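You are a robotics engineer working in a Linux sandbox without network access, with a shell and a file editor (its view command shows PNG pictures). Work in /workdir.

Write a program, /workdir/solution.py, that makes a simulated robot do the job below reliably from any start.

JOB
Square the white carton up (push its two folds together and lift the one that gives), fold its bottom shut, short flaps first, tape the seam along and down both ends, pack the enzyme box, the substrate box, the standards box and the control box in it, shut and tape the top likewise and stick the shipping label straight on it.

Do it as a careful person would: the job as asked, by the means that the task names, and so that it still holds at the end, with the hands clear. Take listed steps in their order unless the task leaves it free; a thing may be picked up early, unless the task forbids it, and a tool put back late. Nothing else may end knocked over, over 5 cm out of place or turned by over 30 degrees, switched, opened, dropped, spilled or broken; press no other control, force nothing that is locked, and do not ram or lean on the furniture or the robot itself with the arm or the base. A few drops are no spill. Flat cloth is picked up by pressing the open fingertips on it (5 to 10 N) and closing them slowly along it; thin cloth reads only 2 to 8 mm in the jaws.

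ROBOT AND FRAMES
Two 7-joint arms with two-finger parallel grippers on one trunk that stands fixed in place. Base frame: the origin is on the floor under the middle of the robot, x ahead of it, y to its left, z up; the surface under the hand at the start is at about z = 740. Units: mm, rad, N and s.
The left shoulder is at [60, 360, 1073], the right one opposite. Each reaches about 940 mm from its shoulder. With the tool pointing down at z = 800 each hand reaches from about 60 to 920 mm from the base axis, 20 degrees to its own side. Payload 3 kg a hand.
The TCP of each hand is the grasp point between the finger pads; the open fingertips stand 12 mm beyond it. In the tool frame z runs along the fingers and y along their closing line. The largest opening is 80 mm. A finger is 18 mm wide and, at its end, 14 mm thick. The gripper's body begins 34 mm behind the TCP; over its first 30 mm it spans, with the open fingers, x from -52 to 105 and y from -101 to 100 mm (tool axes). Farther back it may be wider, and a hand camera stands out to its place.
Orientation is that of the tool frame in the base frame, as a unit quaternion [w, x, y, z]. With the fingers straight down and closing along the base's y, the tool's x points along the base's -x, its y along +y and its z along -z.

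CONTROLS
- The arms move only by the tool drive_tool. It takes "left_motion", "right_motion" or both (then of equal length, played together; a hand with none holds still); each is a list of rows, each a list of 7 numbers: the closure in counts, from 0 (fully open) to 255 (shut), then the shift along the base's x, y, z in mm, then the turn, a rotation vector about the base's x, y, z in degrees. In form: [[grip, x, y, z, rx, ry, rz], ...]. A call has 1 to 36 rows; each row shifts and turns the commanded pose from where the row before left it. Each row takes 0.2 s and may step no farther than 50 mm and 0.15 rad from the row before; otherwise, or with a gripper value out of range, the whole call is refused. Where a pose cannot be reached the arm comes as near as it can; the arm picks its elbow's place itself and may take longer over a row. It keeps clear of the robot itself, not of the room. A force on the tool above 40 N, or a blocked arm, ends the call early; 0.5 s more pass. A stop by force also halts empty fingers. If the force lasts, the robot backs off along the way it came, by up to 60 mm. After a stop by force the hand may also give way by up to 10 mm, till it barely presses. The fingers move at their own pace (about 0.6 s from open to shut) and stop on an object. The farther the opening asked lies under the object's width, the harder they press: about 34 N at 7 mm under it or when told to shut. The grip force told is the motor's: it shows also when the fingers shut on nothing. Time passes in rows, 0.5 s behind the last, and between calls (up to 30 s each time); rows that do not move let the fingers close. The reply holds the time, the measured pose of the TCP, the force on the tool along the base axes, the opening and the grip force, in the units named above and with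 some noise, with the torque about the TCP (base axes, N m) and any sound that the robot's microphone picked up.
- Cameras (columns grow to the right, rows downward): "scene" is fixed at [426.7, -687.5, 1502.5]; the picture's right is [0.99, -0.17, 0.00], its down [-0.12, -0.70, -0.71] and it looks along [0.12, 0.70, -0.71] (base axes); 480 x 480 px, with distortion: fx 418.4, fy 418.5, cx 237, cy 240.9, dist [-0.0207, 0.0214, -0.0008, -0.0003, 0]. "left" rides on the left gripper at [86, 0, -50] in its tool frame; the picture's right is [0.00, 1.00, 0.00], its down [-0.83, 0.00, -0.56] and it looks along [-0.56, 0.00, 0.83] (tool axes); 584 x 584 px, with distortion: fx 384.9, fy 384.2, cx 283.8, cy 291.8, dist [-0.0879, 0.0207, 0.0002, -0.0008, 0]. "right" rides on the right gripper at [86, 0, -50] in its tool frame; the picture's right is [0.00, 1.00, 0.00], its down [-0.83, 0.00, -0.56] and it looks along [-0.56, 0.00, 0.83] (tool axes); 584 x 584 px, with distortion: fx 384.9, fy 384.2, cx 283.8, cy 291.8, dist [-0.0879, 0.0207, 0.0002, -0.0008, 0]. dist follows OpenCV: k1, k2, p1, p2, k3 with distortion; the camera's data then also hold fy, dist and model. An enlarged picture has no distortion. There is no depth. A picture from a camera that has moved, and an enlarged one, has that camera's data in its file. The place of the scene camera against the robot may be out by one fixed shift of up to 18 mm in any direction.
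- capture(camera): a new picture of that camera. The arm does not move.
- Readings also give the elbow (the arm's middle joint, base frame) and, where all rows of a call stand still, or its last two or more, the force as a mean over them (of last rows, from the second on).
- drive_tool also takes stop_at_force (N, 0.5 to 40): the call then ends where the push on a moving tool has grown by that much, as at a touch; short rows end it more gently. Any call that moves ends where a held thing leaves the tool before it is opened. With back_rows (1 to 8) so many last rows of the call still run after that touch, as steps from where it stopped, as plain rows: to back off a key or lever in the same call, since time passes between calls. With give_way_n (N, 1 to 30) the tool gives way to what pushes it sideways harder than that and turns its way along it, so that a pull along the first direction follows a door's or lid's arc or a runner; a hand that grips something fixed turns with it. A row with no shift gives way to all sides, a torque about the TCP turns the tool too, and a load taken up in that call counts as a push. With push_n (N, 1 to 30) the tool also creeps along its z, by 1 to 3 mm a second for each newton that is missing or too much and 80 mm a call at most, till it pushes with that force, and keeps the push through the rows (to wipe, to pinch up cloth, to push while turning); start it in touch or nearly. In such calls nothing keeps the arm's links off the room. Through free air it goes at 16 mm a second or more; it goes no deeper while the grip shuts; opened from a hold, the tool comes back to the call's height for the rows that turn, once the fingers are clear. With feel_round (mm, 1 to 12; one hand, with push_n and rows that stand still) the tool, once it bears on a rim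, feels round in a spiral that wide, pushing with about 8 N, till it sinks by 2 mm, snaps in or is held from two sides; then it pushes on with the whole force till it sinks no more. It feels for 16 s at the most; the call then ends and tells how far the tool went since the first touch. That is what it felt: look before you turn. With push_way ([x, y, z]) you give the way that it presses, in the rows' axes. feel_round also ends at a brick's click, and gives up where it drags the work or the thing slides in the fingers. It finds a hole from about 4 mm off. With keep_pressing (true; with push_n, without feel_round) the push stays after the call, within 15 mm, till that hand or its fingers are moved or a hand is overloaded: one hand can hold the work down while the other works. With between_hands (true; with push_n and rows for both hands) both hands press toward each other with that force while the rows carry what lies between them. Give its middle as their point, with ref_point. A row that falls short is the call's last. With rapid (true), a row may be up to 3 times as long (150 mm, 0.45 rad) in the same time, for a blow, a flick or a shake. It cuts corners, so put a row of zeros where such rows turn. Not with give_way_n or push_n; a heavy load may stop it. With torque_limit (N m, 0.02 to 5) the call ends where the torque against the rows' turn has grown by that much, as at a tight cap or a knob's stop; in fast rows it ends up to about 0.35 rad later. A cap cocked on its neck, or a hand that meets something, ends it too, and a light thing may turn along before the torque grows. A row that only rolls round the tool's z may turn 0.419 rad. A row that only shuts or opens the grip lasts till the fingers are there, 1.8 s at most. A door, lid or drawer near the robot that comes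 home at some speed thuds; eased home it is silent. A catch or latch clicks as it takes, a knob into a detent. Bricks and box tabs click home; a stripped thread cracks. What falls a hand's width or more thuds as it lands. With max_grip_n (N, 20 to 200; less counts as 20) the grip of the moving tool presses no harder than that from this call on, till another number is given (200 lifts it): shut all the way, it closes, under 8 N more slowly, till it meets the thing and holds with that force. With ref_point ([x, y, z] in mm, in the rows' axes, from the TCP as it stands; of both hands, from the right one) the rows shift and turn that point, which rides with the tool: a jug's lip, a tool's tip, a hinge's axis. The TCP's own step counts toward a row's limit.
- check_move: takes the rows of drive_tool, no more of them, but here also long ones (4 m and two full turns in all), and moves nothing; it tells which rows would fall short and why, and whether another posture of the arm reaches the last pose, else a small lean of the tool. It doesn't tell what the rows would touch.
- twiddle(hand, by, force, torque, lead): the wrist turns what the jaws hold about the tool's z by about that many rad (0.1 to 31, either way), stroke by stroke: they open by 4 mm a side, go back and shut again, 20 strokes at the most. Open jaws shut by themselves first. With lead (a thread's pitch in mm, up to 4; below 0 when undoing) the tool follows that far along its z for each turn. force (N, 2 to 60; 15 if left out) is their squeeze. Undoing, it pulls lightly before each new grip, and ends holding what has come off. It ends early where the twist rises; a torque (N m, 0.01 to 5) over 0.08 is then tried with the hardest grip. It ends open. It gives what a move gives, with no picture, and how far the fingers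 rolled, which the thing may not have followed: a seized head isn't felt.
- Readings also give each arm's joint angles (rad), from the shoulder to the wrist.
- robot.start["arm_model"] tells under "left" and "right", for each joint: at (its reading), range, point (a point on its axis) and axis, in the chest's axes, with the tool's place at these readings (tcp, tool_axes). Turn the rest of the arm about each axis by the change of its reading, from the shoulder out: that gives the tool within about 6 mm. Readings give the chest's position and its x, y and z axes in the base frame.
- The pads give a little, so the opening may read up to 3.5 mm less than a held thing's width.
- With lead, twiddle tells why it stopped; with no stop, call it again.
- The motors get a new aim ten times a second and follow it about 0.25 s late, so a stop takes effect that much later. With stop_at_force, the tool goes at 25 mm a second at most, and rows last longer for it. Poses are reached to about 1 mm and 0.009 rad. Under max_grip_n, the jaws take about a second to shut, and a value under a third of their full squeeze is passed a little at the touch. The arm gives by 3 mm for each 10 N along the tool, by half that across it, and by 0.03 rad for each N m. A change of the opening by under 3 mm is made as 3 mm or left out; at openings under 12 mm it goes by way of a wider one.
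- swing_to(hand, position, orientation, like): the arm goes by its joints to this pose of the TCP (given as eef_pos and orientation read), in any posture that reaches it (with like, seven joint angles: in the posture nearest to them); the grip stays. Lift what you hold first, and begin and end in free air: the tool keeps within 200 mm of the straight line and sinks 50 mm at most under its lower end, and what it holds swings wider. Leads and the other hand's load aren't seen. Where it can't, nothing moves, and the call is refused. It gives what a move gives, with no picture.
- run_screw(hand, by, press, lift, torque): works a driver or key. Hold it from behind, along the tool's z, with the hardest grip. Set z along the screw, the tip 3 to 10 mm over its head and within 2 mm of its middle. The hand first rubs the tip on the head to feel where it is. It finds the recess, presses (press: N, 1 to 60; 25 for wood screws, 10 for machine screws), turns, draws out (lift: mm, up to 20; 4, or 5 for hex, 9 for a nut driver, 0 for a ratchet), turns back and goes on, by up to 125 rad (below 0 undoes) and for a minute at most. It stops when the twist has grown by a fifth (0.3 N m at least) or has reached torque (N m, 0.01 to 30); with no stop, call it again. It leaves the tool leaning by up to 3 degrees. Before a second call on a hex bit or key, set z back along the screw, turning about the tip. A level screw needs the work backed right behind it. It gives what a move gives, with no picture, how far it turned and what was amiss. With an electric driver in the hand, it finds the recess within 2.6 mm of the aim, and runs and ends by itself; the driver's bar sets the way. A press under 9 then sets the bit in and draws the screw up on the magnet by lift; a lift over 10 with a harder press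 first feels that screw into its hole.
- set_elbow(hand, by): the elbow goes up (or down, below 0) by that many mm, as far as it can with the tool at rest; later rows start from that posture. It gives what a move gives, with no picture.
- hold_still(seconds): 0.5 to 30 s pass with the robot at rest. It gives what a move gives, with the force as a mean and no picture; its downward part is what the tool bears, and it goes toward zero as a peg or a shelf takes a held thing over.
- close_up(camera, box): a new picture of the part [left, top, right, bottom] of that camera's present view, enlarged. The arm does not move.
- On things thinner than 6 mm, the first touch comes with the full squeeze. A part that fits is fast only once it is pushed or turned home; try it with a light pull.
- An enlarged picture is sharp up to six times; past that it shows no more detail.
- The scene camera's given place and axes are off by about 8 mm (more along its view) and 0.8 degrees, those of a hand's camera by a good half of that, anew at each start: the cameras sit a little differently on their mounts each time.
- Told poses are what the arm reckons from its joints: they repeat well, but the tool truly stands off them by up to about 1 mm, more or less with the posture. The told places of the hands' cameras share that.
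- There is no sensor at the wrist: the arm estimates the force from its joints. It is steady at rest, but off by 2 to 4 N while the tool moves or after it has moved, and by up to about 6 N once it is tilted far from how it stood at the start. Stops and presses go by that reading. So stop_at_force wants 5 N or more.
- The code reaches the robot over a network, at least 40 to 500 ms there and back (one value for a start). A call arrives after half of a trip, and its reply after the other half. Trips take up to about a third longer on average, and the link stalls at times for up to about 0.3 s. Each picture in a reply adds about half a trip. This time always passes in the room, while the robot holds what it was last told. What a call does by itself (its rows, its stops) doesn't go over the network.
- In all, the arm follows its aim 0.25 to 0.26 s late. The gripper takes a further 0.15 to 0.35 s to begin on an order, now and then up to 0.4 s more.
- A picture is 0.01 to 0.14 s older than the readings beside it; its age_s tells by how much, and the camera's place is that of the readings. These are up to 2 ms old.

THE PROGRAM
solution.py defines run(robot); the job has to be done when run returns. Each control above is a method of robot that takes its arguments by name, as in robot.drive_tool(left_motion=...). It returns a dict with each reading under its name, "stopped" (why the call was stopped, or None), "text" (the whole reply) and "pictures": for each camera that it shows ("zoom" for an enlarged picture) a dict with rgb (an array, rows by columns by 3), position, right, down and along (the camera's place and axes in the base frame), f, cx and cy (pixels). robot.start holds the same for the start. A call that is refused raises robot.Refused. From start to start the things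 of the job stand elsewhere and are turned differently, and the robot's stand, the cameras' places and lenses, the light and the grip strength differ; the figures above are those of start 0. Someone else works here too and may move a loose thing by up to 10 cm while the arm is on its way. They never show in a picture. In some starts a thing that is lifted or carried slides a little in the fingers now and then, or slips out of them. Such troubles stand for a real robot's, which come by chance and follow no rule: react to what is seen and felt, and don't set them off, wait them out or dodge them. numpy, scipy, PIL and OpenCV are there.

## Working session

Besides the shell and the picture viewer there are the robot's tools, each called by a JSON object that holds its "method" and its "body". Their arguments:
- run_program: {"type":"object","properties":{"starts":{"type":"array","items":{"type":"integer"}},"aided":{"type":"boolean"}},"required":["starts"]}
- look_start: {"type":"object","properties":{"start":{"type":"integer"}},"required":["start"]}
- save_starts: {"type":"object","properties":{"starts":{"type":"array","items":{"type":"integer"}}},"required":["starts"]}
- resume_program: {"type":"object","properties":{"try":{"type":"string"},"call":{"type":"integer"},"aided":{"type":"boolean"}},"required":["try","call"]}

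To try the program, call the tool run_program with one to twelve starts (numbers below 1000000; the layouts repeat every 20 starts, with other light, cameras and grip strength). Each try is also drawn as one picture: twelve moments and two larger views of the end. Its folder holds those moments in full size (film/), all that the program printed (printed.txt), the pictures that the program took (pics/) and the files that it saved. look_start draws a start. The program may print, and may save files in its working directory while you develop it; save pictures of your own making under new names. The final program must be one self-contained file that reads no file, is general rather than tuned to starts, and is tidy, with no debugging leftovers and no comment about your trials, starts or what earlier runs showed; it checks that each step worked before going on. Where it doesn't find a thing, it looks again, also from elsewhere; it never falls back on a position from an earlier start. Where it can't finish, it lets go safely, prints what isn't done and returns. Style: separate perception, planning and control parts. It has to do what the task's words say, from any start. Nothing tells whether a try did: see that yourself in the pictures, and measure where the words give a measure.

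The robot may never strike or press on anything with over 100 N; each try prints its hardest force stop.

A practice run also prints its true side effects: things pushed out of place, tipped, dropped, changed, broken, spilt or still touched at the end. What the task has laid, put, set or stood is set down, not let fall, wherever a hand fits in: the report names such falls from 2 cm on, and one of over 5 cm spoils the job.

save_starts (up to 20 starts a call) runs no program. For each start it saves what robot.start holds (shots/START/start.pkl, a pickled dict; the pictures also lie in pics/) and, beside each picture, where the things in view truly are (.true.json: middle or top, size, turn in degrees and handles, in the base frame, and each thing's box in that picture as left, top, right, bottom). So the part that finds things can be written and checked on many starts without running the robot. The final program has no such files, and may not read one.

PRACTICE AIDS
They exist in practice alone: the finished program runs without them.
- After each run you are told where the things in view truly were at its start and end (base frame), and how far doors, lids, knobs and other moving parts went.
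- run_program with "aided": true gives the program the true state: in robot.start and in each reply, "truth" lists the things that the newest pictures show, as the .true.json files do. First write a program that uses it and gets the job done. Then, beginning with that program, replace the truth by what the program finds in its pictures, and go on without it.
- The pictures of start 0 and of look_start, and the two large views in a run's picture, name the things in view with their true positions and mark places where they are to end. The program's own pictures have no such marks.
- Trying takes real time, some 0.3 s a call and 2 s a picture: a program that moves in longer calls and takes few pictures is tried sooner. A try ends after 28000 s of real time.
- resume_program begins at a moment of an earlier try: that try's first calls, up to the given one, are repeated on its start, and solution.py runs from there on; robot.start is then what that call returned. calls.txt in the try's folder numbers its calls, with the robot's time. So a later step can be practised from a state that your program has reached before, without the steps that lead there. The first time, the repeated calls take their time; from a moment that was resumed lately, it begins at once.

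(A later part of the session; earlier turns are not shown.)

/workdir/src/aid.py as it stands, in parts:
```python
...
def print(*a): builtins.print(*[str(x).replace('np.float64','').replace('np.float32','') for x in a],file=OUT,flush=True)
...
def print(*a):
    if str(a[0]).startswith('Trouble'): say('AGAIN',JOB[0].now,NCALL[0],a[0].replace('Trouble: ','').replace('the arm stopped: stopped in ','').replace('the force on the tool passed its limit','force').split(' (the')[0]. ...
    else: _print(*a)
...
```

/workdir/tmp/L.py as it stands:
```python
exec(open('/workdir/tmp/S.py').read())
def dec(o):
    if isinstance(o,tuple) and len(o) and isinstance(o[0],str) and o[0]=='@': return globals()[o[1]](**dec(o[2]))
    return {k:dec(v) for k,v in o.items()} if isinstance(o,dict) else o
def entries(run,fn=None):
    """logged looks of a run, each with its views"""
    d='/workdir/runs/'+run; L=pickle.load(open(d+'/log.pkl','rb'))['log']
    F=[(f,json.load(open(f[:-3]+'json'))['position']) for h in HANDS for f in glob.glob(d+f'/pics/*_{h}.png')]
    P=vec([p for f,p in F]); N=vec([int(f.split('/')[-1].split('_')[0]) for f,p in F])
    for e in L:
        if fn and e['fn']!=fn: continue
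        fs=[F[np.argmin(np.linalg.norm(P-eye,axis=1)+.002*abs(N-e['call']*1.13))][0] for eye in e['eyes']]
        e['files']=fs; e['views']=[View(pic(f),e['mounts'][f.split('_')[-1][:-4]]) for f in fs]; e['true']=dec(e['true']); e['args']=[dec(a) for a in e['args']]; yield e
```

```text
truly, at the start (base frame, mm): white carton middle [501.0, 270.0, 742.0], turned -109.0 degrees; enzyme box middle [416.0, 507.0, 758.0], turned 65.0 degrees; white carton inside top [458.0, 285.0, 828.0], turned -109.0 degrees; substrate box middle [728.0, 378.0, 759.0], turned 134.0 degrees; standards box middle [660.0, 552.0, 757.0], turned 56.0 degrees; control box middle [555.0, 465.0, 756.0], turned 134.0 degrees; shipping label middle [519.0, -377.0, 815.0], turned -129.0 degrees; white carton back wall middle [445.0, 110.0, 752.0], turned to 178.0 degrees (shut 90.0, open 0.0); white carton right wall middle [433.0, 77.0, 745.0], turned to 2.0 degrees (shut 90.0, open 0.0); white carton back bottom flap middle [356.0, 141.0, 752.0], turned to 0.0 degrees (shut 90.0, open 0.0); white carton right bottom flap middle [348.0, 106.0, 745.0], turned to -0.0 degrees (shut 90.0, open 0.0); white carton back top flap middle [533.0, 79.0, 752.0], turned to 0.0 degrees (shut 90.0, open 0.0); white carton right top flap middle [518.0, 47.0, 745.0], turned to -0.0 degrees (shut 90.0, open 0.0); white carton left bottom flap middle [427.0, 333.0, 749.0], turned to 0.0 degrees (shut 90.0, open 0.0); white carton front bottom flap middle [412.0, 301.0, 742.0], turned to 0.0 degrees (shut 90.0, open 0.0); white carton left wall middle [512.0, 304.0, 749.0], turned to 2.0 degrees (shut 90.0, open 0.0)
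truly, at the end (base frame, mm): white carton middle [507.0, 149.0, 792.0], turned 0.0 degrees; shipping label middle [513.0, 106.0, 845.0], turned -90.0 degrees; label feeder middle [539.0, -393.0, 777.0], turned -129.0 degrees; blue tape gun middle [560.0, -204.0, 769.0], turned 3.0 degrees; white carton front top flap middle [507.0, 106.0, 843.0], turned to 90.2 degrees (shut 90.0, open 0.0); white carton left top flap middle [429.0, 62.0, 839.0], turned to 90.0 degrees (shut 90.0, open 0.0)
truly, parts that move: white carton back wall turns from 90 (shut) to 0 (open) degrees: 178 at the start, 45 to 178 on the way, 90.1 at the end; white carton right wall turns from 90 (shut) to 0 (open) degrees: 2 at the start, 2 to 135 on the way, 89.9 at the end; white carton back bottom flap turns from 90 (shut) to 0 (open) degrees: 0 at the start, -86.4 to 90.3 on the way, 90 at the end; white carton right bottom flap turns from 90 (shut) to 0 (open) degrees: -0 at the start, -0 to 150.5 on the way, 89.7 at the end; white carton back top flap turns from 90 (shut) to 0 (open) degrees: 0 at the start, -86.3 to 90.3 on the way, 90.1 at the end; white carton right top flap turns from 90 (shut) to 0 (open) degrees: -0 at the start, -0.3 to 150.1 on the way, 90 at the end; white carton left bottom flap turns from 90 (shut) to 0 (open) degrees: 0 at the start, 0 to 151.3 on the way, 89.8 at the end; white carton front bottom flap turns from 90 (shut) to 0 (open) degrees: 0 at the start, -86 to 90.3 on the way, 90 at the end
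AGAIN control 406 swing_to was refused: it found no way there
label [  6.9  43.4 105. ] -0.1 [844.0, 845.0]

start 60: the program ran to its end; ended at 1421 s after 616 calls; force stops 0; side effects: none; picture: runs/089_start60/film.png
truly, at the start (base frame, mm): white carton middle [517.0, 126.0, 742.0], turned -99.0 degrees; enzyme box middle [536.0, 389.0, 758.0], turned -134.0 degrees; white carton inside top [472.0, 133.0, 828.0], turned -99.0 degrees; substrate box middle [783.0, 308.0, 759.0], turned -80.0 degrees; standards box middle [631.0, 437.0, 757.0], turned -107.0 degrees; control box middle [706.0, 140.0, 756.0], turned -115.0 degrees; shipping label middle [565.0, -403.0, 815.0], turned -67.0 degrees; white carton back wall middle [491.0, -42.0, 752.0], turned to 178.0 degrees (shut 90.0, open 0.0); white carton right wall middle [486.0, -77.0, 745.0], turned to 2.0 degrees (shut 90.0, open 0.0); white carton back bottom flap middle [398.0, -28.0, 752.0], turned to 0.0 degrees (shut 90.0, open 0.0); white carton back top flap middle [584.0, -56.0, 752.0], turned to 0.0 degrees (shut 90.0, open 0.0); white carton right bottom flap middle [397.0, -63.0, 745.0], turned to -0.0 degrees (shut 90.0, open 0.0); white carton right top flap middle [575.0, -90.0, 745.0], turned to -0.0 degrees (shut 90.0, open 0.0); white carton left wall middle [522.0, 161.0, 749.0], turned to 2.0 degrees (shut 90.0, open 0.0); white carton front bottom flap middle [424.0, 140.0, 742.0], turned to 0.0 degrees (shut 90.0, open 0.0); white carton left top flap middle [611.0, 147.0, 749.0], turned to 0.0 degrees (shut 90.0, open 0.0)
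truly, at the end (base frame, mm): white carton middle [435.0, 75.0, 792.0], turned 77.0 degrees; shipping label middle [479.0, 74.0, 845.0], turned -12.0 degrees; label feeder middle [589.0, -393.0, 777.0], turned -67.0 degrees; white carton right top flap middle [539.0, 136.0, 839.0], turned to 90.0 degrees (shut 90.0, open 0.0); white carton right wall middle [547.0, 178.0, 792.0], turned to 87.8 degrees (shut 90.0, open 0.0); white carton front top flap middle [477.0, 66.0, 843.0], turned to 90.2 degrees (shut 90.0, open 0.0)
truly, parts that move: white carton back wall turns from 90 (shut) to 0 (open) degrees: 178 at the start, 45.1 to 178 on the way, 92.2 at the end; white carton right wall turns from 90 (shut) to 0 (open) degrees: 2 at the start, 2 to 134.9 on the way, 87.8 at the end; white carton back bottom flap turns from 90 (shut) to 0 (open) degrees: 0 at the start, -86.3 to 90.3 on the way, 90 at the end; white carton back top flap turns from 90 (shut) to 0 (open) degrees: 0 at the start, -86.1 to 90.3 on the way, 90.1 at the end; white carton right bottom flap turns from 90 (shut) to 0 (open) degrees: -0 at the start, -0 to 149.9 on the way, 89.7 at the end; white carton right top flap turns from 90 (shut) to 0 (open) degrees: -0 at the start, -0.1 to 149.3 on the way, 90 at the end; white carton left wall turns from 90 (shut) to 0 (open) degrees: 2 at the start, 2 to 134.9 on the way, 87.8 at the end; white carton front bottom flap turns from 90 (shut) to 0 (open) degrees: 0 at the start, -85.9 to 90.3 on the way, 90 at the end
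label [  6.7  43.9 105. ] 0.6 [844.0, 845.0]

start 61: the program ran to its end; ended at 1508 s after 593 calls; force stops 0; side effects: none; picture: runs/089_start61/film.png
truly, at the start (base frame, mm): white carton middle [468.0, 221.0, 742.0], turned -98.0 degrees; enzyme box middle [671.0, 436.0, 758.0], turned 124.0 degrees; white carton inside top [424.0, 227.0, 828.0], turned -98.0 degrees; substrate box middle [463.0, 581.0, 759.0], turned 0.0 degrees; standards box middle [654.0, 558.0, 757.0], turned 118.0 degrees; control box middle [480.0, 407.0, 756.0], turned 175.0 degrees; shipping label middle [565.0, -347.0, 815.0], turned -78.0 degrees; white carton back top flap middle [538.0, 39.0, 752.0], turned to 0.0 degrees (shut 90.0, open 0.0); white carton back wall middle [445.0, 52.0, 752.0], turned to 178.0 degrees (shut 90.0, open 0.0); white carton front top flap middle [561.0, 208.0, 742.0], turned to 0.0 degrees (shut 90.0, open 0.0); white carton left top flap middle [562.0, 243.0, 749.0], turned to 0.0 degrees (shut 90.0, open 0.0); white carton left wall middle [473.0, 255.0, 749.0], turned to 2.0 degrees (shut 90.0, open 0.0); white carton back bottom flap middle [352.0, 65.0, 752.0], turned to 0.0 degrees (shut 90.0, open 0.0); leaflet middle [820.0, 100.0, 873.0], turned -102.0 degrees; blue tape gun middle [486.0, -157.0, 769.0], turned -5.0 degrees; white carton front bottom flap middle [375.0, 233.0, 742.0], turned to 0.0 degrees (shut 90.0, open 0.0)
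truly, at the end (base frame, mm): white carton middle [377.0, 88.0, 792.0], turned 78.0 degrees; shipping label middle [422.0, 86.0, 845.0], turned -13.0 degrees; label feeder middle [590.0, -341.0, 777.0], turned -78.0 degrees; white carton right top flap middle [481.0, 149.0, 838.0], turned to 91.3 degrees (shut 90.0, open 0.0); white carton right wall middle [489.0, 192.0, 792.0], turned to 87.7 degrees (shut 90.0, open 0.0); blue tape gun middle [485.0, -159.0, 769.0], turned -6.0 degrees; white carton front top flap middle [419.0, 79.0, 843.0], turned to 90.2 degrees (shut 90.0, open 0.0); white carton back top flap middle [506.0, 67.0, 843.0], turned to 90.1 degrees (shut 90.0, open 0.0)
truly, parts that move: white carton back top flap turns from 90 (shut) to 0 (open) degrees: 0 at the start, -87.4 to 90.3 on the way, 90.1 at the end; white carton back wall turns from 90 (shut) to 0 (open) degrees: 178 at the start, 45.2 to 178 on the way, 92.3 at the end; white carton front top flap turns from 90 (shut) to 0 (open) degrees: 0 at the start, -85.7 to 90.3 on the way, 90.2 at the end; white carton left top flap turns from 90 (shut) to 0 (open) degrees: 0 at the start, -36.6 to 120.9 on the way, 90 at the end; white carton left wall turns from 90 (shut) to 0 (open) degrees: 2 at the start, 2 to 134.8 on the way, 87.7 at the end; white carton back bottom flap turns from 90 (shut) to 0 (open) degrees: 0 at the start, -85.5 to 90.3 on the way, 90 at the end; white carton front bottom flap turns from 90 (shut) to 0 (open) degrees: 0 at the start, -85.3 to 90.3 on the way, 90 at the end; white carton left bottom flap turns from 90 (shut) to 0 (open) degrees: 0 at the start, 0 to 152.6 on the way, 89.7 at the end
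label [  5.8  43.3 105. ] -0.5 [844.0, 845.0]

start 62: the program ran to its end; ended at 1298 s after 569 calls; force stops 0; side effects: none; picture: runs/089_start62/film.png
truly, at the start (base frame, mm): white carton middle [671.0, 225.0, 742.0], turned -87.0 degrees; enzyme box middle [654.0, 442.0, 758.0], turned 118.0 degrees; white carton inside top [626.0, 222.0, 828.0], turned -87.0 degrees; substrate box middle [657.0, 589.0, 759.0], turned 10.0 degrees; standards box middle [510.0, 508.0, 757.0], turned -178.0 degrees; control box middle [778.0, 455.0, 756.0], turned -38.0 degrees; shipping label middle [662.0, -315.0, 815.0], turned -112.0 degrees; white carton back bottom flap middle [587.0, 50.0, 752.0], turned to 0.0 degrees (shut 90.0, open 0.0); white carton right bottom flap middle [592.0, 15.0, 745.0], turned to -0.0 degrees (shut 90.0, open 0.0); white carton back wall middle [680.0, 55.0, 752.0], turned to 178.0 degrees (shut 90.0, open 0.0); blue tape gun middle [643.0, -131.0, 769.0], turned -3.0 degrees; white carton front bottom flap middle [577.0, 220.0, 742.0], turned to 0.0 degrees (shut 90.0, open 0.0); white carton back top flap middle [774.0, 61.0, 752.0], turned to 0.0 degrees (shut 90.0, open 0.0); white carton right top flap middle [772.0, 25.0, 745.0], turned to -0.0 degrees (shut 90.0, open 0.0); white carton left bottom flap middle [579.0, 255.0, 749.0], turned to 0.0 degrees (shut 90.0, open 0.0); white carton left wall middle [669.0, 260.0, 749.0], turned to 2.0 degrees (shut 90.0, open 0.0)
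truly, at the end (base frame, mm): white carton middle [583.0, 193.0, 792.0], turned -1.0 degrees; shipping label middle [589.0, 149.0, 845.0], turned -91.0 degrees; white carton front top flap middle [582.0, 150.0, 843.0], turned to 90.2 degrees (shut 90.0, open 0.0); label feeder middle [686.0, -325.0, 777.0], turned -111.0 degrees; white carton left top flap middle [505.0, 109.0, 839.0], turned to 90.0 degrees (shut 90.0, open 0.0); white carton left wall middle [462.0, 109.0, 792.0], turned to 88.2 degrees (shut 90.0, open 0.0); white carton right top flap middle [662.0, 103.0, 838.0], turned to 91.6 degrees (shut 90.0, open 0.0)
truly, parts that move: white carton back bottom flap turns from 90 (shut) to 0 (open) degrees: 0 at the start, -85.1 to 90.3 on the way, 90 at the end; white carton right bottom flap turns from 90 (shut) to 0 (open) degrees: -0 at the start, -0 to 151 on the way, 89.7 at the end; white carton back wall turns from 90 (shut) to 0 (open) degrees: 178 at the start, 45.3 to 178 on the way, 91.8 at the end; white carton front bottom flap turns from 90 (shut) to 0 (open) degrees: 0 at the start, -86 to 90.3 on the way, 90 at the end; white carton back top flap turns from 90 (shut) to 0 (open) degrees: 0 at the start, -86.1 to 90.3 on the way, 90.1 at the end; white carton right top flap turns from 90 (shut) to 0 (open) degrees: -0 at the start, -0.2 to 152.9 on the way, 91.6 at the end; white carton left bottom flap turns from 90 (shut) to 0 (open) degrees: 0 at the start, 0 to 152.1 on the way, 89.7 at the end; white carton left wall turns from 90 (shut) to 0 (open) degrees: 2 at the start, 2 to 134.7 on the way, 88.2 at the end
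label [  4.8  43.5 105. ] 0.4 [844.0, 845.0]

start 63: the program ran to its end; ended at 1393 s after 632 calls; force stops 0; side effects: none; picture: runs/089_start63/film.png
truly, at the start (base frame, mm): white carton middle [470.0, 62.0, 742.0], turned -87.0 degrees; enzyme box middle [389.0, 265.0, 758.0], turned 73.0 degrees; white carton inside top [426.0, 60.0, 828.0], turned -87.0 degrees; substrate box middle [482.0, 383.0, 759.0], turned -27.0 degrees; standards box middle [707.0, 86.0, 757.0], turned 11.0 degrees; control box middle [572.0, 250.0, 756.0], turned -13.0 degrees; shipping label middle [405.0, -495.0, 815.0], turned -89.0 degrees; white carton left wall middle [469.0, 97.0, 749.0], turned to 2.0 degrees (shut 90.0, open 0.0); white carton left top flap middle [559.0, 102.0, 749.0], turned to 0.0 degrees (shut 90.0, open 0.0); white carton left bottom flap middle [379.0, 93.0, 749.0], turned to 0.0 degrees (shut 90.0, open 0.0); white carton back bottom flap middle [385.0, -112.0, 752.0], turned to 0.0 degrees (shut 90.0, open 0.0); white carton back wall middle [478.0, -107.0, 752.0], turned to 178.0 degrees (shut 90.0, open 0.0); white carton front top flap middle [564.0, 67.0, 742.0], turned to 0.0 degrees (shut 90.0, open 0.0); white carton front bottom flap middle [377.0, 58.0, 742.0], turned to 0.0 degrees (shut 90.0, open 0.0); white carton right bottom flap middle [390.0, -147.0, 745.0], turned to -0.0 degrees (shut 90.0, open 0.0); white carton right wall middle [480.0, -143.0, 745.0], turned to 2.0 degrees (shut 90.0, open 0.0)
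truly, at the end (base frame, mm): white carton middle [524.0, 427.0, 876.0], turned 179.0 degrees; enzyme box middle [380.0, 496.0, 758.0], turned 100.0 degrees; white carton inside top [523.0, 340.0, 921.0], turned 179.0 degrees; standards box middle [632.0, 496.0, 757.0], turned 99.0 degrees; shipping label middle [405.0, -495.0, 815.0], turned -89.0 degrees; white carton front bottom flap middle [523.0, 392.0, 953.0], turned to 53.1 degrees (shut 90.0, open 0.0); white carton right bottom flap middle [441.0, 339.0, 923.0], turned to 90.2 degrees (shut 90.0, open 0.0); white carton back bottom flap middle [516.0, 288.0, 953.0], turned to 53.4 degrees (shut 90.0, open 0.0); blue tape gun middle [861.0, 129.0, 769.0], turned -157.0 degrees; white carton left bottom flap middle [598.0, 341.0, 923.0], turned to 90.5 degrees (shut 90.0, open 0.0); white carton right wall middle [398.0, 341.0, 876.0], turned to 87.7 degrees (shut 90.0, open 0.0); leaflet middle [1021.0, -37.0, 873.0], turned -116.0 degrees; white carton back wall middle [515.0, 253.0, 876.0], turned to 92.3 degrees (shut 90.0, open 0.0); white carton left wall middle [641.0, 339.0, 876.0], turned to 87.7 degrees (shut 90.0, open 0.0); white carton right top flap middle [398.0, 342.0, 787.0], turned to 0.0 degrees (shut 90.0, open 0.0); white carton back top flap middle [515.0, 253.0, 783.0], turned to -0.8 degrees (shut 90.0, open 0.0)
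truly, parts that move: white carton left wall turns from 90 (shut) to 0 (open) degrees: 2 at the start, 2 to 135 on the way, 87.7 at the end; white carton left top flap turns from 90 (shut) to 0 (open) degrees: 0 at the start, 0 to 2.9 on the way, 2.9 at the end; white carton left bottom flap turns from 90 (shut) to 0 (open) degrees: 0 at the start, 0 to 151.8 on the way, 90.5 at the end; white carton back bottom flap turns from 90 (shut) to 0 (open) degrees: 0 at the start, -86.6 to 90.3 on the way, 53.4 at the end; white carton back wall turns from 90 (shut) to 0 (open) degrees: 178 at the start, 45 to 178 on the way, 92.3 at the end; white carton front top flap turns from 90 (shut) to 0 (open) degrees: 0 at the start, 0 to 2.2 on the way, 2.1 at the end; white carton front bottom flap turns from 90 (shut) to 0 (open) degrees: 0 at the start, -86.4 to 90.3 on the way, 53.1 at the end; white carton right bottom flap turns from 90 (shut) to 0 (open) degrees: -0 at the start, -0 to 151.4 on the way, 90.2 at the end
AGAIN park 55 row 12 (left hand): the held thing left the tool
AGAIN tape1 188 row 11 (right hand): the held thing left the tool
  off 222 tape1 find_gun {'x': -65.4, 'y': -17.3, 'yaw': 132.3}
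  off 224 tape1 find_gun {'x': -65.8, 'y': -31.8, 'yaw': 156.4}
AGAIN tape1 281 the right hand fell 39 mm short.
AGAIN tape1 331 the right hand fell 39 mm short.
AGAIN tape1 398 the right hand fell 39 mm short.
  off 434 tape1 find_gun {'x': -66.7, 'y': -28.5, 'yaw': 148.8}
  off 436 tape1 find_gun {'x': -56.7, 'yaw': 99.0}
  off 439 tape1 find_gun {'x': -48.2, 'y': -56.8, 'yaw': -156.8}
AGAIN tape1 439 a thing isn't found where it seemed to be.
  off 499 tape1 find_gun {'x': -63.8, 'y': -10.0, 'yaw': 119.8}
  off 501 tape1 find_gun {'x': -57.1, 'yaw': 99.5}
AGAIN tape1 508 the right hand fell 40 mm short.
  off 544 tape1 find_gun {'x': -63.2, 'y': -8.1, 'yaw': 116.9}
  off 546 tape1 find_gun {'x': -56.9, 'yaw': 99.0}
AGAIN tape1 563 the right hand fell 39 mm short.
  off 622 tape1 find_gun {'x': -62.8, 'y': -7.9, 'yaw': 116.6}
  off 624 tape1 find_gun {'x': -56.8, 'yaw': 98.9}
AGAIN tape1 631 the right hand fell 40 mm short.
FAILED tape1

start 64: the program ran to its end; ended at 1313 s after 583 calls; force stops 0; side effects: none; picture: runs/089_start64/film.png
truly, at the start (base frame, mm): white carton middle [498.0, 67.0, 742.0], turned -58.0 degrees; enzyme box middle [524.0, 280.0, 758.0], turned -177.0 degrees; white carton inside top [460.0, 43.0, 828.0], turned -58.0 degrees; substrate box middle [614.0, 419.0, 759.0], turned -13.0 degrees; standards box middle [633.0, 258.0, 757.0], turned -44.0 degrees; control box middle [717.0, 142.0, 756.0], turned -50.0 degrees; shipping label middle [686.0, -484.0, 815.0], turned -112.0 degrees; blue tape gun middle [590.0, -286.0, 769.0], turned 7.0 degrees; white carton back wall middle [588.0, -78.0, 752.0], turned to 178.0 degrees (shut 90.0, open 0.0); white carton right bottom flap middle [530.0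, -155.0, 745.0], turned to -0.0 degrees (shut 90.0, open 0.0); white carton back bottom flap middle [508.0, -127.0, 752.0], turned to 0.0 degrees (shut 90.0, open 0.0); white carton right top flap middle [683.0, -60.0, 745.0], turned to -0.0 degrees (shut 90.0, open 0.0); white carton back top flap middle [667.0, -28.0, 752.0], turned to 0.0 degrees (shut 90.0, open 0.0); white carton left top flap middle [556.0, 144.0, 749.0], turned to 0.0 degrees (shut 90.0, open 0.0); leaflet middle [907.0, -35.0, 873.0], turned -90.0 degrees; white carton front top flap middle [578.0, 116.0, 742.0], turned to 0.0 degrees (shut 90.0, open 0.0)
truly, at the end (base frame, mm): white carton middle [518.0, 147.0, 792.0], turned -1.0 degrees; shipping label middle [525.0, 103.0, 845.0], turned -91.0 degrees; blue tape gun middle [591.0, -289.0, 769.0], turned 6.0 degrees; label feeder middle [711.0, -493.0, 777.0], turned -112.0 degrees; white carton front top flap middle [517.0, 104.0, 843.0], turned to 90.3 degrees (shut 90.0, open 0.0); white carton left top flap middle [439.0, 61.0, 839.0], turned to 90.0 degrees (shut 90.0, open 0.0)
truly, parts that move: white carton back wall turns from 90 (shut) to 0 (open) degrees: 178 at the start, 45 to 178 on the way, 90.6 at the end; white carton right bottom flap turns from 90 (shut) to 0 (open) degrees: -0 at the start, -0 to 151.1 on the way, 89.7 at the end; white carton back bottom flap turns from 90 (shut) to 0 (open) degrees: 0 at the start, -85.9 to 90.3 on the way, 90 at the end; white carton right top flap turns from 90 (shut) to 0 (open) degrees: -0 at the start, -0.4 to 151.6 on the way, 90.8 at the end; white carton back top flap turns from 90 (shut) to 0 (open) degrees: 0 at the start, -87 to 90.3 on the way, 90.1 at the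 end; white carton left top flap turns from 90 (shut) to 0 (open) degrees: 0 at the start, -36.4 to 120.6 on the way, 90 at the end; white carton front top flap turns from 90 (shut) to 0 (open) degrees: 0 at the start, -87 to 90.3 on the way, 90.3 at the end; white carton front bottom flap turns from 90 (shut) to 0 (open) degrees: 0 at the start, -85.9 to 90.3 on the way, 90 at the end
label [  8.7  44.  105. ] -0.5 [844.0, 845.0]

start 65: the program ran to its end; ended at 1438 s after 585 calls; force stops 1, the hardest at 40 N; side effects: none; picture: runs/089_start65/film.png
truly, at the start (base frame, mm): white carton middle [469.0, 129.0, 742.0], turned -109.0 degrees; enzyme box middle [680.0, 248.0, 758.0], turned -166.0 degrees; white carton inside top [427.0, 143.0, 828.0], turned -109.0 degrees; substrate box middle [379.0, 399.0, 759.0], turned -33.0 degrees; standards box middle [643.0, -20.0, 757.0], turned 25.0 degrees; control box middle [550.0, 324.0, 756.0], turned 160.0 degrees; shipping label middle [451.0, -492.0, 815.0], turned -65.0 degrees; leaflet middle [838.0, -44.0, 873.0], turned -88.0 degrees; white carton back top flap middle [502.0, -62.0, 752.0], turned to 0.0 degrees (shut 90.0, open 0.0); white carton front top flap middle [558.0, 98.0, 742.0], turned to 0.0 degrees (shut 90.0, open 0.0); white carton right top flap middle [487.0, -94.0, 745.0], turned to -0.0 degrees (shut 90.0, open 0.0); white carton left top flap middle [565.0, 133.0, 749.0], turned to 0.0 degrees (shut 90.0, open 0.0); white carton back wall middle [414.0, -32.0, 752.0], turned to 178.0 degrees (shut 90.0, open 0.0); white carton right wall middle [402.0, -65.0, 745.0], turned to 2.0 degrees (shut 90.0, open 0.0); white carton left bottom flap middle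 [395.0, 191.0, 749.0], turned to 0.0 degrees (shut 90.0, open 0.0); white carton left wall middle [480.0, 162.0, 749.0], turned to 2.0 degrees (shut 90.0, open 0.0)
truly, at the end (base frame, mm): white carton middle [405.0, 76.0, 792.0], turned 78.0 degrees; shipping label middle [451.0, 73.0, 845.0], turned -13.0 degrees; label feeder middle [475.0, -482.0, 777.0], turned -65.0 degrees; blue tape gun middle [437.0, -295.0, 769.0], turned 7.0 degrees; white carton right top flap middle [508.0, 137.0, 839.0], turned to 90.6 degrees (shut 90.0, open 0.0); white carton right wall middle [516.0, 180.0, 792.0], turned to 87.7 degrees (shut 90.0, open 0.0); white carton front top flap middle [447.0, 67.0, 843.0], turned to 90.3 degrees (shut 90.0, open 0.0); white carton back top flap middle [533.0, 55.0, 843.0], turned to 90.1 degrees (shut 90.0, open 0.0)
truly, parts that move: white carton back top flap turns from 90 (shut) to 0 (open) degrees: 0 at the start, -86.5 to 90.3 on the way, 90.1 at the end; white carton front top flap turns from 90 (shut) to 0 (open) degrees: 0 at the start, -86.2 to 90.3 on the way, 90.3 at the end; white carton right top flap turns from 90 (shut) to 0 (open) degrees: -0 at the start, -0 to 151.1 on the way, 90.6 at the end; white carton left top flap turns from 90 (shut) to 0 (open) degrees: 0 at the start, -36.3 to 121.4 on the way, 90 at the end; white carton back wall turns from 90 (shut) to 0 (open) degrees: 178 at the start, 45 to 178 on the way, 92.3 at the end; white carton right wall turns from 90 (shut) to 0 (open) degrees: 2 at the start, 2 to 135 on the way, 87.7 at the end; white carton left bottom flap turns from 90 (shut) to 0 (open) degrees: 0 at the start, 0 to 152 on the way, 89.8 at the end; white carton left wall turns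 from 90 (shut) to 0 (open) degrees: 2 at the start, 2 to 135 on the way, 87.7 at the end
  off 400 control find_box {'yaw': -12.2, 'h': -28.0}
AGAIN long2 423 row 10 (left hand): force at 40 N
label [  4.8  39.5 105. ] -0.7 [844.0, 845.0]

start 66: the program ran to its end; ended at 1412 s after 586 calls; force stops 0; side effects: none; picture: runs/089_start66/film.png
truly, at the start (base frame, mm): white carton middle [500.0, 198.0, 742.0], turned -77.0 degrees; enzyme box middle [595.0, 534.0, 758.0], turned 47.0 degrees; white carton inside top [456.0, 188.0, 828.0], turned -77.0 degrees; substrate box middle [492.0, 524.0, 759.0], turned -122.0 degrees; standards box middle [395.0, 387.0, 757.0], turned 135.0 degrees; control box middle [741.0, 443.0, 756.0], turned -145.0 degrees; shipping label middle [635.0, -341.0, 815.0], turned -66.0 degrees; white carton left bottom flap middle [404.0, 211.0, 749.0], turned to 0.0 degrees (shut 90.0, open 0.0); white carton left wall middle [492.0, 232.0, 749.0], turned to 2.0 degrees (shut 90.0, open 0.0); white carton back top flap middle [630.0, 54.0, 752.0], turned to 0.0 degrees (shut 90.0, open 0.0); white carton back wall middle [539.0, 33.0, 752.0], turned to 178.0 degrees (shut 90.0, open 0.0); white carton front bottom flap middle [409.0, 176.0, 742.0], turned to 0.0 degrees (shut 90.0, open 0.0); white carton left top flap middle [579.0, 253.0, 749.0], turned to 0.0 degrees (shut 90.0, open 0.0); leaflet middle [863.0, 109.0, 873.0], turned -100.0 degrees; blue tape gun middle [540.0, -142.0, 769.0], turned -6.0 degrees; white carton back bottom flap middle [448.0, 11.0, 752.0], turned to 0.0 degrees (shut 90.0, open 0.0)
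truly, at the end (base frame, mm): white carton middle [411.0, 105.0, 792.0], turned 79.0 degrees; shipping label middle [457.0, 103.0, 845.0], turned -12.0 degrees; white carton right top flap middle [512.0, 166.0, 838.0], turned to 91.1 degrees (shut 90.0, open 0.0); white carton right wall middle [520.0, 209.0, 792.0], turned to 89.6 degrees (shut 90.0, open 0.0); label feeder middle [659.0, -330.0, 777.0], turned -66.0 degrees; white carton front top flap middle [454.0, 97.0, 843.0], turned to 90.3 degrees (shut 90.0, open 0.0); white carton back top flap middle [540.0, 81.0, 843.0], turned to 90.1 degrees (shut 90.0, open 0.0); blue tape gun middle [541.0, -144.0, 769.0], turned -7.0 degrees
truly, parts that move: white carton left bottom flap turns from 90 (shut) to 0 (open) degrees: 0 at the start, 0 to 151.8 on the way, 89.7 at the end; white carton left wall turns from 90 (shut) to 0 (open) degrees: 2 at the start, 2 to 135 on the way, 89.6 at the end; white carton back top flap turns from 90 (shut) to 0 (open) degrees: 0 at the start, -87 to 90.3 on the way, 90.1 at the end; white carton back wall turns from 90 (shut) to 0 (open) degrees: 178 at the start, 45 to 178 on the way, 90.4 at the end; white carton front bottom flap turns from 90 (shut) to 0 (open) degrees: 0 at the start, -86.2 to 90.4 on the way, 90 at the end; white carton left top flap turns from 90 (shut) to 0 (open) degrees: 0 at the start, -36.5 to 120.4 on the way, 90 at the end; white carton back bottom flap turns from 90 (shut) to 0 (open) degrees: 0 at the start, -85.9 to 90.3 on the way, 90 at the end; white carton front top flap turns from 90 (shut) to 0 (open) degrees: 0 at the start, -87.2 to 90.4 on the way, 90.3 at the end
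  off 240 flip find_carton {'y': 3.6}
  off 414 control find_box {'yaw': 2.8}
label [  5.2  40.4 105. ] -0.7 [844.0, 845.0]

start 67: the program ran to its end; ended at 1401 s after 607 calls; force stops 0; side effects: none; picture: runs/089_start67/film.png
truly, at the start (base frame, mm): white carton middle [389.0, 288.0, 742.0], turned -55.0 degrees; enzyme box middle [615.0, 343.0, 758.0], turned 159.0 degrees; white carton inside top [352.0, 263.0, 828.0], turned -55.0 degrees; substrate box middle [471.0, 537.0, 759.0], turned -115.0 degrees; standards box middle [368.0, 502.0, 757.0], turned -23.0 degrees; control box middle [667.0, 467.0, 756.0], turned -80.0 degrees; shipping label middle [435.0, -408.0, 815.0], turned -112.0 degrees; white carton back bottom flap middle [410.0, 95.0, 752.0], turned to 0.0 degrees (shut 90.0, open 0.0); white carton back wall middle [487.0, 150.0, 752.0], turned to 178.0 degrees (shut 90.0, open 0.0); blue tape gun middle [482.0, -205.0, 769.0], turned 6.0 degrees; white carton back top flap middle [563.0, 204.0, 752.0], turned to 0.0 degrees (shut 90.0, open 0.0); white carton left top flap middle [442.0, 369.0, 749.0], turned to 0.0 degrees (shut 90.0, open 0.0); white carton left wall middle [369.0, 317.0, 749.0], turned to 2.0 degrees (shut 90.0, open 0.0); leaflet middle [809.0, 53.0, 873.0], turned -91.0 degrees; white carton front top flap middle [465.0, 342.0, 742.0], turned to 0.0 degrees (shut 90.0, open 0.0); white carton left bottom flap middle [295.0, 265.0, 749.0], turned to 0.0 degrees (shut 90.0, open 0.0)
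truly, at the end (base frame, mm): white carton middle [454.0, 153.0, 792.0], turned -1.0 degrees; shipping label middle [460.0, 109.0, 845.0], turned -92.0 degrees; label feeder middle [459.0, -418.0, 777.0], turned -112.0 degrees; blue tape gun middle [484.0, -209.0, 769.0], turned 4.0 degrees; white carton front top flap middle [453.0, 110.0, 843.0], turned to 90.3 degrees (shut 90.0, open 0.0); white carton right top flap middle [534.0, 63.0, 839.0], turned to 90.0 degrees (shut 90.0, open 0.0); white carton left top flap middle [376.0, 69.0, 839.0], turned to 90.0 degrees (shut 90.0, open 0.0)
truly, parts that move: white carton back bottom flap turns from 90 (shut) to 0 (open) degrees: 0 at the start, -86.5 to 90.3 on the way, 90 at the end; white carton back wall turns from 90 (shut) to 0 (open) degrees: 178 at the start, 45 to 178 on the way, 91.8 at the end; white carton back top flap turns from 90 (shut) to 0 (open) degrees: 0 at the start, -85.8 to 90.3 on the way, 90.1 at the end; white carton left top flap turns from 90 (shut) to 0 (open) degrees: 0 at the start, -36.4 to 122.3 on the way, 90 at the end; white carton left wall turns from 90 (shut) to 0 (open) degrees: 2 at the start, 2 to 135 on the way, 88.2 at the end; white carton front top flap turns from 90 (shut) to 0 (open) degrees: 0 at the start, -86.1 to 90.3 on the way, 90.3 at the end; white carton left bottom flap turns from 90 (shut) to 0 (open) degrees: 0 at the start, 0 to 149.4 on the way, 89.7 at the end; white carton right top flap turns from 90 (shut) to 0 (open) degrees: -0 at the start, -0.4 to 150.1 on the way, 90 at the end
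AGAIN park 24 row 2 (left hand): the force on the tool changed by as much as was asked
label [  6.   43.6 105. ] -1.0 [844.0, 845.0]
```

```bash
cd /workdir; awk '/^square/{f=1} f' runs/089_start58/log.txt | cut -c1-220 | head -24; echo; awk '/^tape1/{f=1} f' runs/089_start63/log.txt | cut -c1-220 | head -50; echo; awk '/^standards/{f=1} /^tape2/{f=0} f' runs/089_start65/log.txt | cut -c1-220; cat q
```

```text
square 94 207.5
  97 down l[ 1 -1  2]w49.5q0.6,0.6,-0.5,2.4,0.8,0.3,-2.2 r[2 0 2]w80.0q0.2,0.6,0.4,2.2,-0.1,0.3,0.6 
  101 press l[ 1  9 -6]w49.8q0.4,0.5,-0.2,2.3,1.4,0.7,-2.6 r[-5 -4 25]w80.0q0.1,0.2,0.5,2.2,0.1,0.6,0.5 
  105 over l[ 0 -1  0]w49.5q0.3,-0.2,-0.3,2.4,-0.1,0.9,-1.5 r[-1  0  3]w80.0q0.4,0.6,0.4,1.8,-0.3,0.8,1.0 
  111 tube  519.3 52.9 0.2 89.0  s0.81  
stand 112 284.5
  short 117 right 21 [-0.41, -1.72, 1.86, 2.58, -0.34, 0.04, 0.66]
AGAIN stand 117 the right hand fell 21 mm short.
  117  l[ 0 -2  1]w79.5q0.0,-0.4,-0.2,2.4,-0.1,1.1,-0.1 r[2 1 3]w40.0q-0.4,-1.7,1.9,2.6,-0.3,0.0,0.7 
  short 120 right 132 [-0.4, -1.7, 1.8, 2.62, -0.26, 0.01, 0.52]
  unseen 125 find_tube the carton isn't to be seen 0.09
  unseen 128 find_tube the carton isn't to be seen 0.17
AGAIN stand 128 the carton isn't to be seen.
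  128  l[ 0 -1  0]w79.5q0.4,-0.4,0.0,2.2,-0.0,1.4,-0.5 r[1 0 0]w80.0q-0.4,-0.2,0.8,1.9,0.1,1.4,-1.3 
  swing 133 right [-0.8, -0.5, 0.6, 2.4, 0.3, 1.1, -0.4]
  unseen 137 find_tube the carton isn't to be seen 0.07
  unseen 140 find_tube the carton isn't to be seen 0.12
AGAIN stand 140 the carton isn't to be seen.
  140  l[0 0 0]w79.5q0.4,-0.4,0.0,2.2,-0.0,1.4,-0.5 r[ 0 -1  1]w80.0q0.1,-0.1,0.3,1.9,0.0,1.4,-1.2 
  unseen 148 find_tube the carton isn't to be seen 0.07
  unseen 151 find_tube the carton isn't to be seen 0.15
AGAIN stand 151 the carton isn't to be seen.
  151  l[0 0 0]w79.5q0.5,-0.4,-0.0,2.2,-0.0,1.4,-0.5 r[0 0 1]w80.0q0.0,-0.1,0.4,1.9,0.1,1.4,-1.3 
  unseen 159 find_tube the carton isn't to be seen 0.1

tape1 169 403.4
  171 touching l[-1  0 10]w43.5q0.3,-0.0,0.3,2.6,-0.6,0.4,1.2 r[0 0 1]w80.0q1.0,0.4,-0.8,1.5,0.5,1.5,-2.1 
  175 held -6.0 l[-2  1 18]w43.5q0.3,-0.0,0.3,2.6,-0.7,0.4,1.3 r[0 0 1]w80.0q1.0,0.4,-0.8,1.5,0.5,1.5,-2.1 
  177 carton  520.9 60.5 -0.5 187.0 90.0 90.0 89.7 90.8 -1.4  s0.68  
  181 gun  566.0 -291.6 1.3 plate 0.0  s0.00 {'plate': (0.85)} 
  185 gripped l[-2  2 20]w43.7q0.3,-0.0,0.3,2.6,-0.7,0.4,1.3 r[1 1 2]w23.5q0.7,0.5,-0.5,2.2,0.3,0.8,-0.1 
  186 raised l[-3  2 20]w43.7q0.3,-0.0,0.3,2.6,-0.7,0.4,1.3 r[-1 -2 -6]w21.8q-0.1,0.6,-0.3,2.2,1.4,2.2,0.4 
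  heard 188 thud
  STOP 188 stopped in row 11 (right hand): the held thing left the tool; the commanded pose is now th [448.  58. 946.] [ 708.   47. 1139.]
AGAIN tape1 188 row 11 (right hand): the held thing left the tool
  188  l[-3  1  7]w43.9q0.3,-0.0,0.3,2.6,-0.7,0.4,1.2 r[ 0 -2 -1]w0.0q0.3,0.6,-0.0,1.6,2.1,1.5,0.9 
  198 carton  520.6 58.5 -0.3 187.0 54.1 53.6 89.7 90.8 -1.8  s0.59  
  unseen 204 find_gun the tape gun isn't to be seen 0
  222 gun  795.6 111.7 -24.7 plate 0.0  s0.00 {'plate': (0.5), 'hub': (0.16), 'roll': (0.25), 'tape': (0.2), 'roller': (0.17)} {'x': -65.4, 'y': -17.3, 'yaw': 132.3}
  off 222 tape1 find_gun {'x': -65.4, 'y': -17.3, 'yaw': 132.3}
  short 223 right 115 [0.44, 1.07, 0.14, 0.51, 0.04, 1.82, 0.9]
  224 gun  795.2 97.2 -0.6 plate 0.0  s0.00 {'plate': (0.62), 'hub': (0.16), 'roll': (0.3), 'tape': (0.09), 'roller': (0.13)} {'x': -65.8, 'y': -31.8, 'yaw': 156.4}
  off 224 tape1 find_gun {'x': -65.8, 'y': -31.8, 'yaw': 156.4}
  short 227 right 56 [0.44, 1.08, 0.14, 0.45, 0.04, 1.86, 0.9]
  short 245 right 15 [0.52, 0.97, 0.49, 0.5, -0.13, 1.65, -1.31]
  247 carton  520.0 338.9 -0.7 187.0 53.3 53.9 89.7 90.8 -1.4  s0.61  
  short 252 right 112 [0.37, 1.07, 0.36, 0.52, -0.24, 1.87, 0.58]
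  unseen 253 find_gun the tape gun isn't to be seen 0
  short 254 right 54 [0.38, 1.09, 0.35, 0.45, -0.24, 1.91, 0.57]
  271 gun  862.0 127.3 -156.8 plate 0.0  s0.00 {'plate': (0.7), 'hub': (0.14), 'roll': (0.22), 'tape': (0.22), 'roller': (0.23)} 
  274 gun  861.7 126.9 -156.9 plate 0.0  s0.00 {'plate': (0.73)} 
  short 279 right 39 [0.44, 1.24, 0.31, 0.48, -0.32, 1.12, 0.07]
  short 281 right 39 [0.46, 1.28, 0.3, 0.39, -0.3, 1.15, 0.06]
AGAIN tape1 281 the right hand fell 39 mm short.
  281  l[-1  2 -1]w80.0q0.2,-0.4,-0.3,2.4,-0.1,1.1,-0.1 r[-2 -1  1]w50.0q0.5,1.3,0.3,0.4,-0.3,1.2,0.1 
  short 284 right 86 [0.47, 1.2, 0.21, 0.47, -0.21, 1.15, 0.05]
  short 287 right 16 [0.48, 1.04, 0.74, 0.44, -0.36, 1.69, -1.26]
  289 carton  520.0 338.8 -0.7 187.0 53.2 53.8 89.7 90.8 -1.4  s0.60  
  unseen 296 find_gun the tape gun isn't to be seen 0
  314 gun  862.2 127.2 -156.9 plate 0.0  s0.00 {'plate': (0.71)} 
  317 gun  861.5 127.1 -156.9 plate 0.0  s0.00 {'plate': (0.73)} 
  324 gun  861.4 126.9 -156.9 plate 0.0  s0.00 {'plate': (0.74)} 
  short 329 right 39 [0.4, 1.26, 0.46, 0.45, -0.47, 1.14, 0.1]
  short 331 right 39 [0.41, 1.26, 0.45, 0.46, -0.45, 1.14, 0.1]
AGAIN tape1 331 the right hand fell 39 mm short.
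  331  l[-1  2  2]w80.0q0.2,-0.4,-0.4,2.4,-0.2,1.1,-0.0 r[0 1 0]w50.0q0.4,1.3,0.4,0.5,-0.5,1.1,0.1 
  short 334 right 96 [0.41, 1.24, 0.44, 0.44, -0.45, 1.17, 0.09]
  short 337 right 16 [0.48, 1.09, 0.88, 0.37, -0.51, 1.73, -1.24]
  339 carton  520.1 339.2 -0.7 187.0 53.0 53.9 89.7 90.8 -1.4  s0.60  
  swing 342 right [-1.1, -0.6, 0.8, 2.4, 0.4, 1.2, -0.5]
  unseen 347 find_gun the tape gun isn't to be seen 0
  unseen 365 find_gun the tape gun isn't to be seen 0
  unseen 370 find_gun the tape gun isn't to be seen 0
  388 gun  862.0 127.3 -156.8 plate 0.0  s0.00 {'plate': (0.7)} 
  391 gun  861.6 126.9 -157.0 plate 0.0  s0.00 {'plate': (0.73)} 

standards 339 852.9
  swing 342 left [0.9, -0.7, -0.9, 2.4, -0.6, 1.2, 0.3]
  344 box standards 463.1 497.7 98.1 (75, 42, 34)  s0.75 [(0.82), (0.2), (0.11)] 
  short 352 left 0 [0.38, 0.12, 0.34, 2.1, -0.36, 1.2, -0.7]
  swing 353 left [0.4, 0.1, 0.3, 2.1, -0.4, 1.2, -0.7]
  353 above l[-1  2 -2]w41.5q1.0,0.1,-0.3,2.1,-0.3,1.2,-0.8 r[ 0 -1  0]w79.8q-0.5,-0.4,0.3,2.4,0.1,1.1,-0.3 
  356 down (1, -25, 0.0) l[-1  1  1]w41.5q0.9,0.6,-0.3,2.1,-0.3,0.7,-0.7 r[0 0 0]w79.8q-0.5,-0.4,0.3,2.4,0.1,1.1,-0.3 
  363 carton  480.9 67.0 -1.9 102.8 -42.2 -42.4 -35.9 -0.2 2.2  s0.72  
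  369 box standards 484.9 41.3 89.8 (75, 42, 34) [  5. -26.] s0.71 [(0.78), (0.27), (0.2)] 
control 370 919.8
  374 box control 546.4 498.2 100.7 (60, 40, 32)  s0.91 [(0.99), (0.28), (0.25)] 
  short 382 left 1 [1.67, 0.29, -1.0, 2.07, -0.26, 1.29, -0.83]
  swing 383 left [1.7, 0.3, -1.0, 2.1, -0.3, 1.3, -0.8]
  383 above l[-2  3  0]w39.5q1.1,0.2,-0.3,2.1,-0.4,1.3,-0.7 r[-1  0  0]w79.8q-0.7,-0.4,0.5,2.4,0.2,1.1,-0.4 
  386 down (1, 48, 0.0) l[-3  3  9]w39.5q1.0,0.6,-0.3,2.1,-0.4,0.9,-0.6 r[-1  1  0]w79.8q-0.7,-0.4,0.5,2.4,0.2,1.1,-0.4 
  393 carton  483.9 67.7 -0.7 102.8 -37.3 -42.1 -36.0 0.1 2.2  s0.72  
  swing 396 right [-0.9, -0.5, 0.7, 2.4, 0.3, 1.1, -0.4]
  400 box control 489.4 119.9 89.8 (60, 40, 32) [ 5. 52.] s0.62 [(0.64), (0.4), (0.24)] {'yaw': -12.2, 'h': -28.0}
  off 400 control find_box {'yaw': -12.2, 'h': -28.0}
short2 401 986.7
  swing 403 left [0.8, 0.3, -0.6, 1.7, 0.0, 1.2, -1.4]
  swing 404 right [0.6, -0.2, 0.6, 2.2, 0.1, 1.2, -0.5]
  405 ready l[-1  1  0]w80.0q-0.3,0.8,1.0,1.5,-0.8,1.3,-0.7 r[-1 -1  1]w79.8q1.3,-0.0,-0.2,2.4,-0.1,0.9,-0.3 
  408 short l[-8  2  0]w80.0q-0.3,0.9,0.9,1.8,-1.0,1.1,-0.5 r[4 0 2]w80.0q1.2,0.4,-0.3,2.2,0.0,0.6,-0.6 
  swing 415 left [-1.8, 0.8, 2.2, 2.4, -0.5, 1.3, -0.7]
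  415 carton  482.0 67.2 1.3 102.8 -37.3 -42.2 72.0 91.1 2.1  s0.78  
long2 416 1033.3
  419 rim l[-1  1  0]w80.0q1.0,-0.6,-0.7,2.5,-0.3,1.2,-0.9 r[-2 -5 18]w50.0q1.4,0.3,-0.5,2.4,0.3,0.5,-1.0 
  STOP 423 stopped in row 10 (left hand): the force on the tool passed its limit at 40 N (the reading [420. 108. 861.] [393.  26. 853.]
AGAIN long2 423 row 10 (left hand): force at 40 N
  423  l[-2  0  5]w70.0q2.2,-0.6,-1.9,2.8,-0.0,0.0,-1.3 r[-2 -2  3]w50.0q1.4,0.3,-0.5,2.4,0.3,0.5,-1.0 
  swing 428 right [0.7, -0.6, -0.8, 2.4, -0.4, 1.2, 0.2]
  432 carton  483.2 63.6 1.7 102.8 46.6 -42.4 88.4 90.5 2.2  s0.75  
  435 rim l[-2  1  0]w80.0q1.0,-0.6,-0.7,2.5,-0.3,1.2,-0.9 r[-3 -5 19]w50.5q0.4,0.3,0.4,2.4,-0.2,0.5,-0.6 
  446 long l[-4 -1 26]w70.0q2.2,-0.6,-1.9,2.8,-0.0,-0.0,-1.3 r[-1  3 17]w69.8q0.8,0.3,0.0,2.4,1.5,0.4,-2.2 
  452 carton  483.3 63.6 1.6 102.8 52.0 50.7 88.4 90.5 2.0  s0.68  
#!/bin/bash
# ./q RUN FROM TO : log lines between two call numbers, right hand only (H=l for left)
awk -v a=$2 -v b=$3 '{n=($1~/^[0-9]+$/)?$1:(($2~/^[0-9]+$/)?$2:$3)} n+0>=a && n+0<=b' runs/$1/log.txt | grep -v "^AGAIN\| swing" | if [ "$H" = l ]; then sed -e 's/ r\[[^]]*\]w[0-9.]*q[-0-9.,]* / /'; elif [ "$H" = b ]; then cat; else sed -e 's/l\[[^]]*\]w[0-9.]*q[-0-9.,]* //'; fi | sed -e 's/stopped in //' -e 's/: the [^[]*/ /' | cut -c1-170
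```

```bash
cd /workdir && sed -n 110,122p runs/089_start58/calls.txt | cut -c1-200; grep -h " pinch " runs/089_start*/log.txt | sed -e 's/l\[[^]]*\]w[0-9.]*q[-0-9.,]* //'; ls runs/089_start58/pics | grep scene | head -3;  ls runs/089_start63/pics | grep scene.png | head -4; ls runs/089_start65/pics | grep scene.png; cat > tmp/t.py <<'EOF'
exec(open('/workdir/tmp/L.py').read())
ims=[]
for r,k in (('089_start58',1),('089_start63',2),('089_start63',3),('089_start65',1)):
    ims.append(cv2.imread(sorted(glob.glob(f'/workdir/runs/{r}/pics/*scene.png'))[k]))
for e in entries('089_start65','find_box'):
    if e['call']==400: ims+=[cv2.imread(f)[110:474,110:474] for f in e['files']]
ims=[cv2.resize(i,(500,500)) for i in ims]
cv2.imwrite('/workdir/tmp/m1.jpg',np.vstack([np.hstack(ims[:3]),np.hstack(ims[3:])]))
m=pickle.load(open('/workdir/runs/089_start65/log.pkl','rb'))['marks']; print(m['short2']['true']['control box'])
m=pickle.load(open('/workdir/runs/089_start58/log.pkl','rb'))['marks']; print(m['stand']['state']['workplace'])
m=pickle.load(open('/workdir/runs/089_start63/log.pkl','rb'))['marks']; print(m['stand']['state']['workplace'])
EOF
python3 tmp/t.py
```

```text
110 281.4 s capture
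111 281.9 s capture
112 284.5 s hold_still
113 285.5 s drive_tool
114 289.6 s drive_tool
115 293.8 s drive_tool
116 299.2 s drive_tool
117 301.6 s drive_tool
118 302.0 s capture
119 303.5 s hold_still
120 304.7 s drive_tool
121 309.1 s drive_tool
122 310.1 s drive_tool
  105 pinch r[-1 -2  0]w3.1q0.7,0.4,0.5,2.5,-2.1,1.6,1.2 
  107 pinch r[-1 -3  2]w3.4q0.6,0.4,0.6,2.5,-2.2,1.6,1.2 
  107 pinch r[ 0 -3 -1]w3.2q0.6,0.5,0.6,2.5,-2.1,1.7,1.2 
  119 pinch r[-5 -1 -1]w3.4q0.6,0.5,0.6,2.5,-2.1,1.6,1.2 
  107 pinch r[ 3  0 -1]w3.1q0.6,0.5,0.6,2.5,-2.1,1.6,1.2 
  97 pinch r[0 0 0]w3.2q1.3,0.5,-0.3,2.2,-2.0,1.3,1.2 
  125 pinch r[0 0 2]w3.4q0.6,0.4,0.6,2.5,-2.1,1.6,1.2 
  96 pinch r[ 4 -1  3]w3.1q0.7,0.4,0.5,2.5,-2.1,1.6,1.2 
  95 pinch r[2 0 2]w3.2q0.4,0.5,0.8,2.5,-2.2,1.7,1.1 
  107 pinch r[1 1 0]w3.1q0.8,0.5,0.5,2.4,-2.1,1.6,1.2 
  122 pinch r[ 2 -1  1]w3.1q0.7,0.4,0.5,2.5,-2.1,1.6,1.2 
000_scene.json
000_scene.png
150_scene.json
000_scene.png
071_scene.png
225_scene.png
325_scene.png
000_scene.png
477_scene.png
{'name': 'control box', 'centre': [489.0, 119.0, 774.0], 'size': [60.0, 40.0, 32.0], 'yaw': -91.0, 'tilt': 36, 'foot_top_z': [744.0, 805.0]}
('@', 'Workplace', {'table': ('@', 'Table', {'front': np.float64(352.0), 'left': np.float64(652.0), 'leaflet_foot': ('@', 'Place', {'x': np.float64(864.0), 'y': np.float64(56.0), 'yaw': -2})}), 'gun': ('@', 'Gun', {'x': 574.7021764422302, 'y': -187.03568455990592, 'yaw': -14.496265358322319, 'rest': 'plate', 'rock': 0.0})})
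('@', 'Workplace', {'table': ('@', 'Table', {'front': np.float64(300.0), 'left': np.float64(548.0), 'leaflet_foot': ('@', 'Place', {'x': np.float64(808.0), 'y': np.float64(-40.0), 'yaw': 0})}), 'gun': ('@', 'Gun', {'x': 566.0010579099238, 'y': -292.1274269128348, 'yaw': 1.2015243606273884, 'rest': 'plate', 'rock': 0.0})})
```

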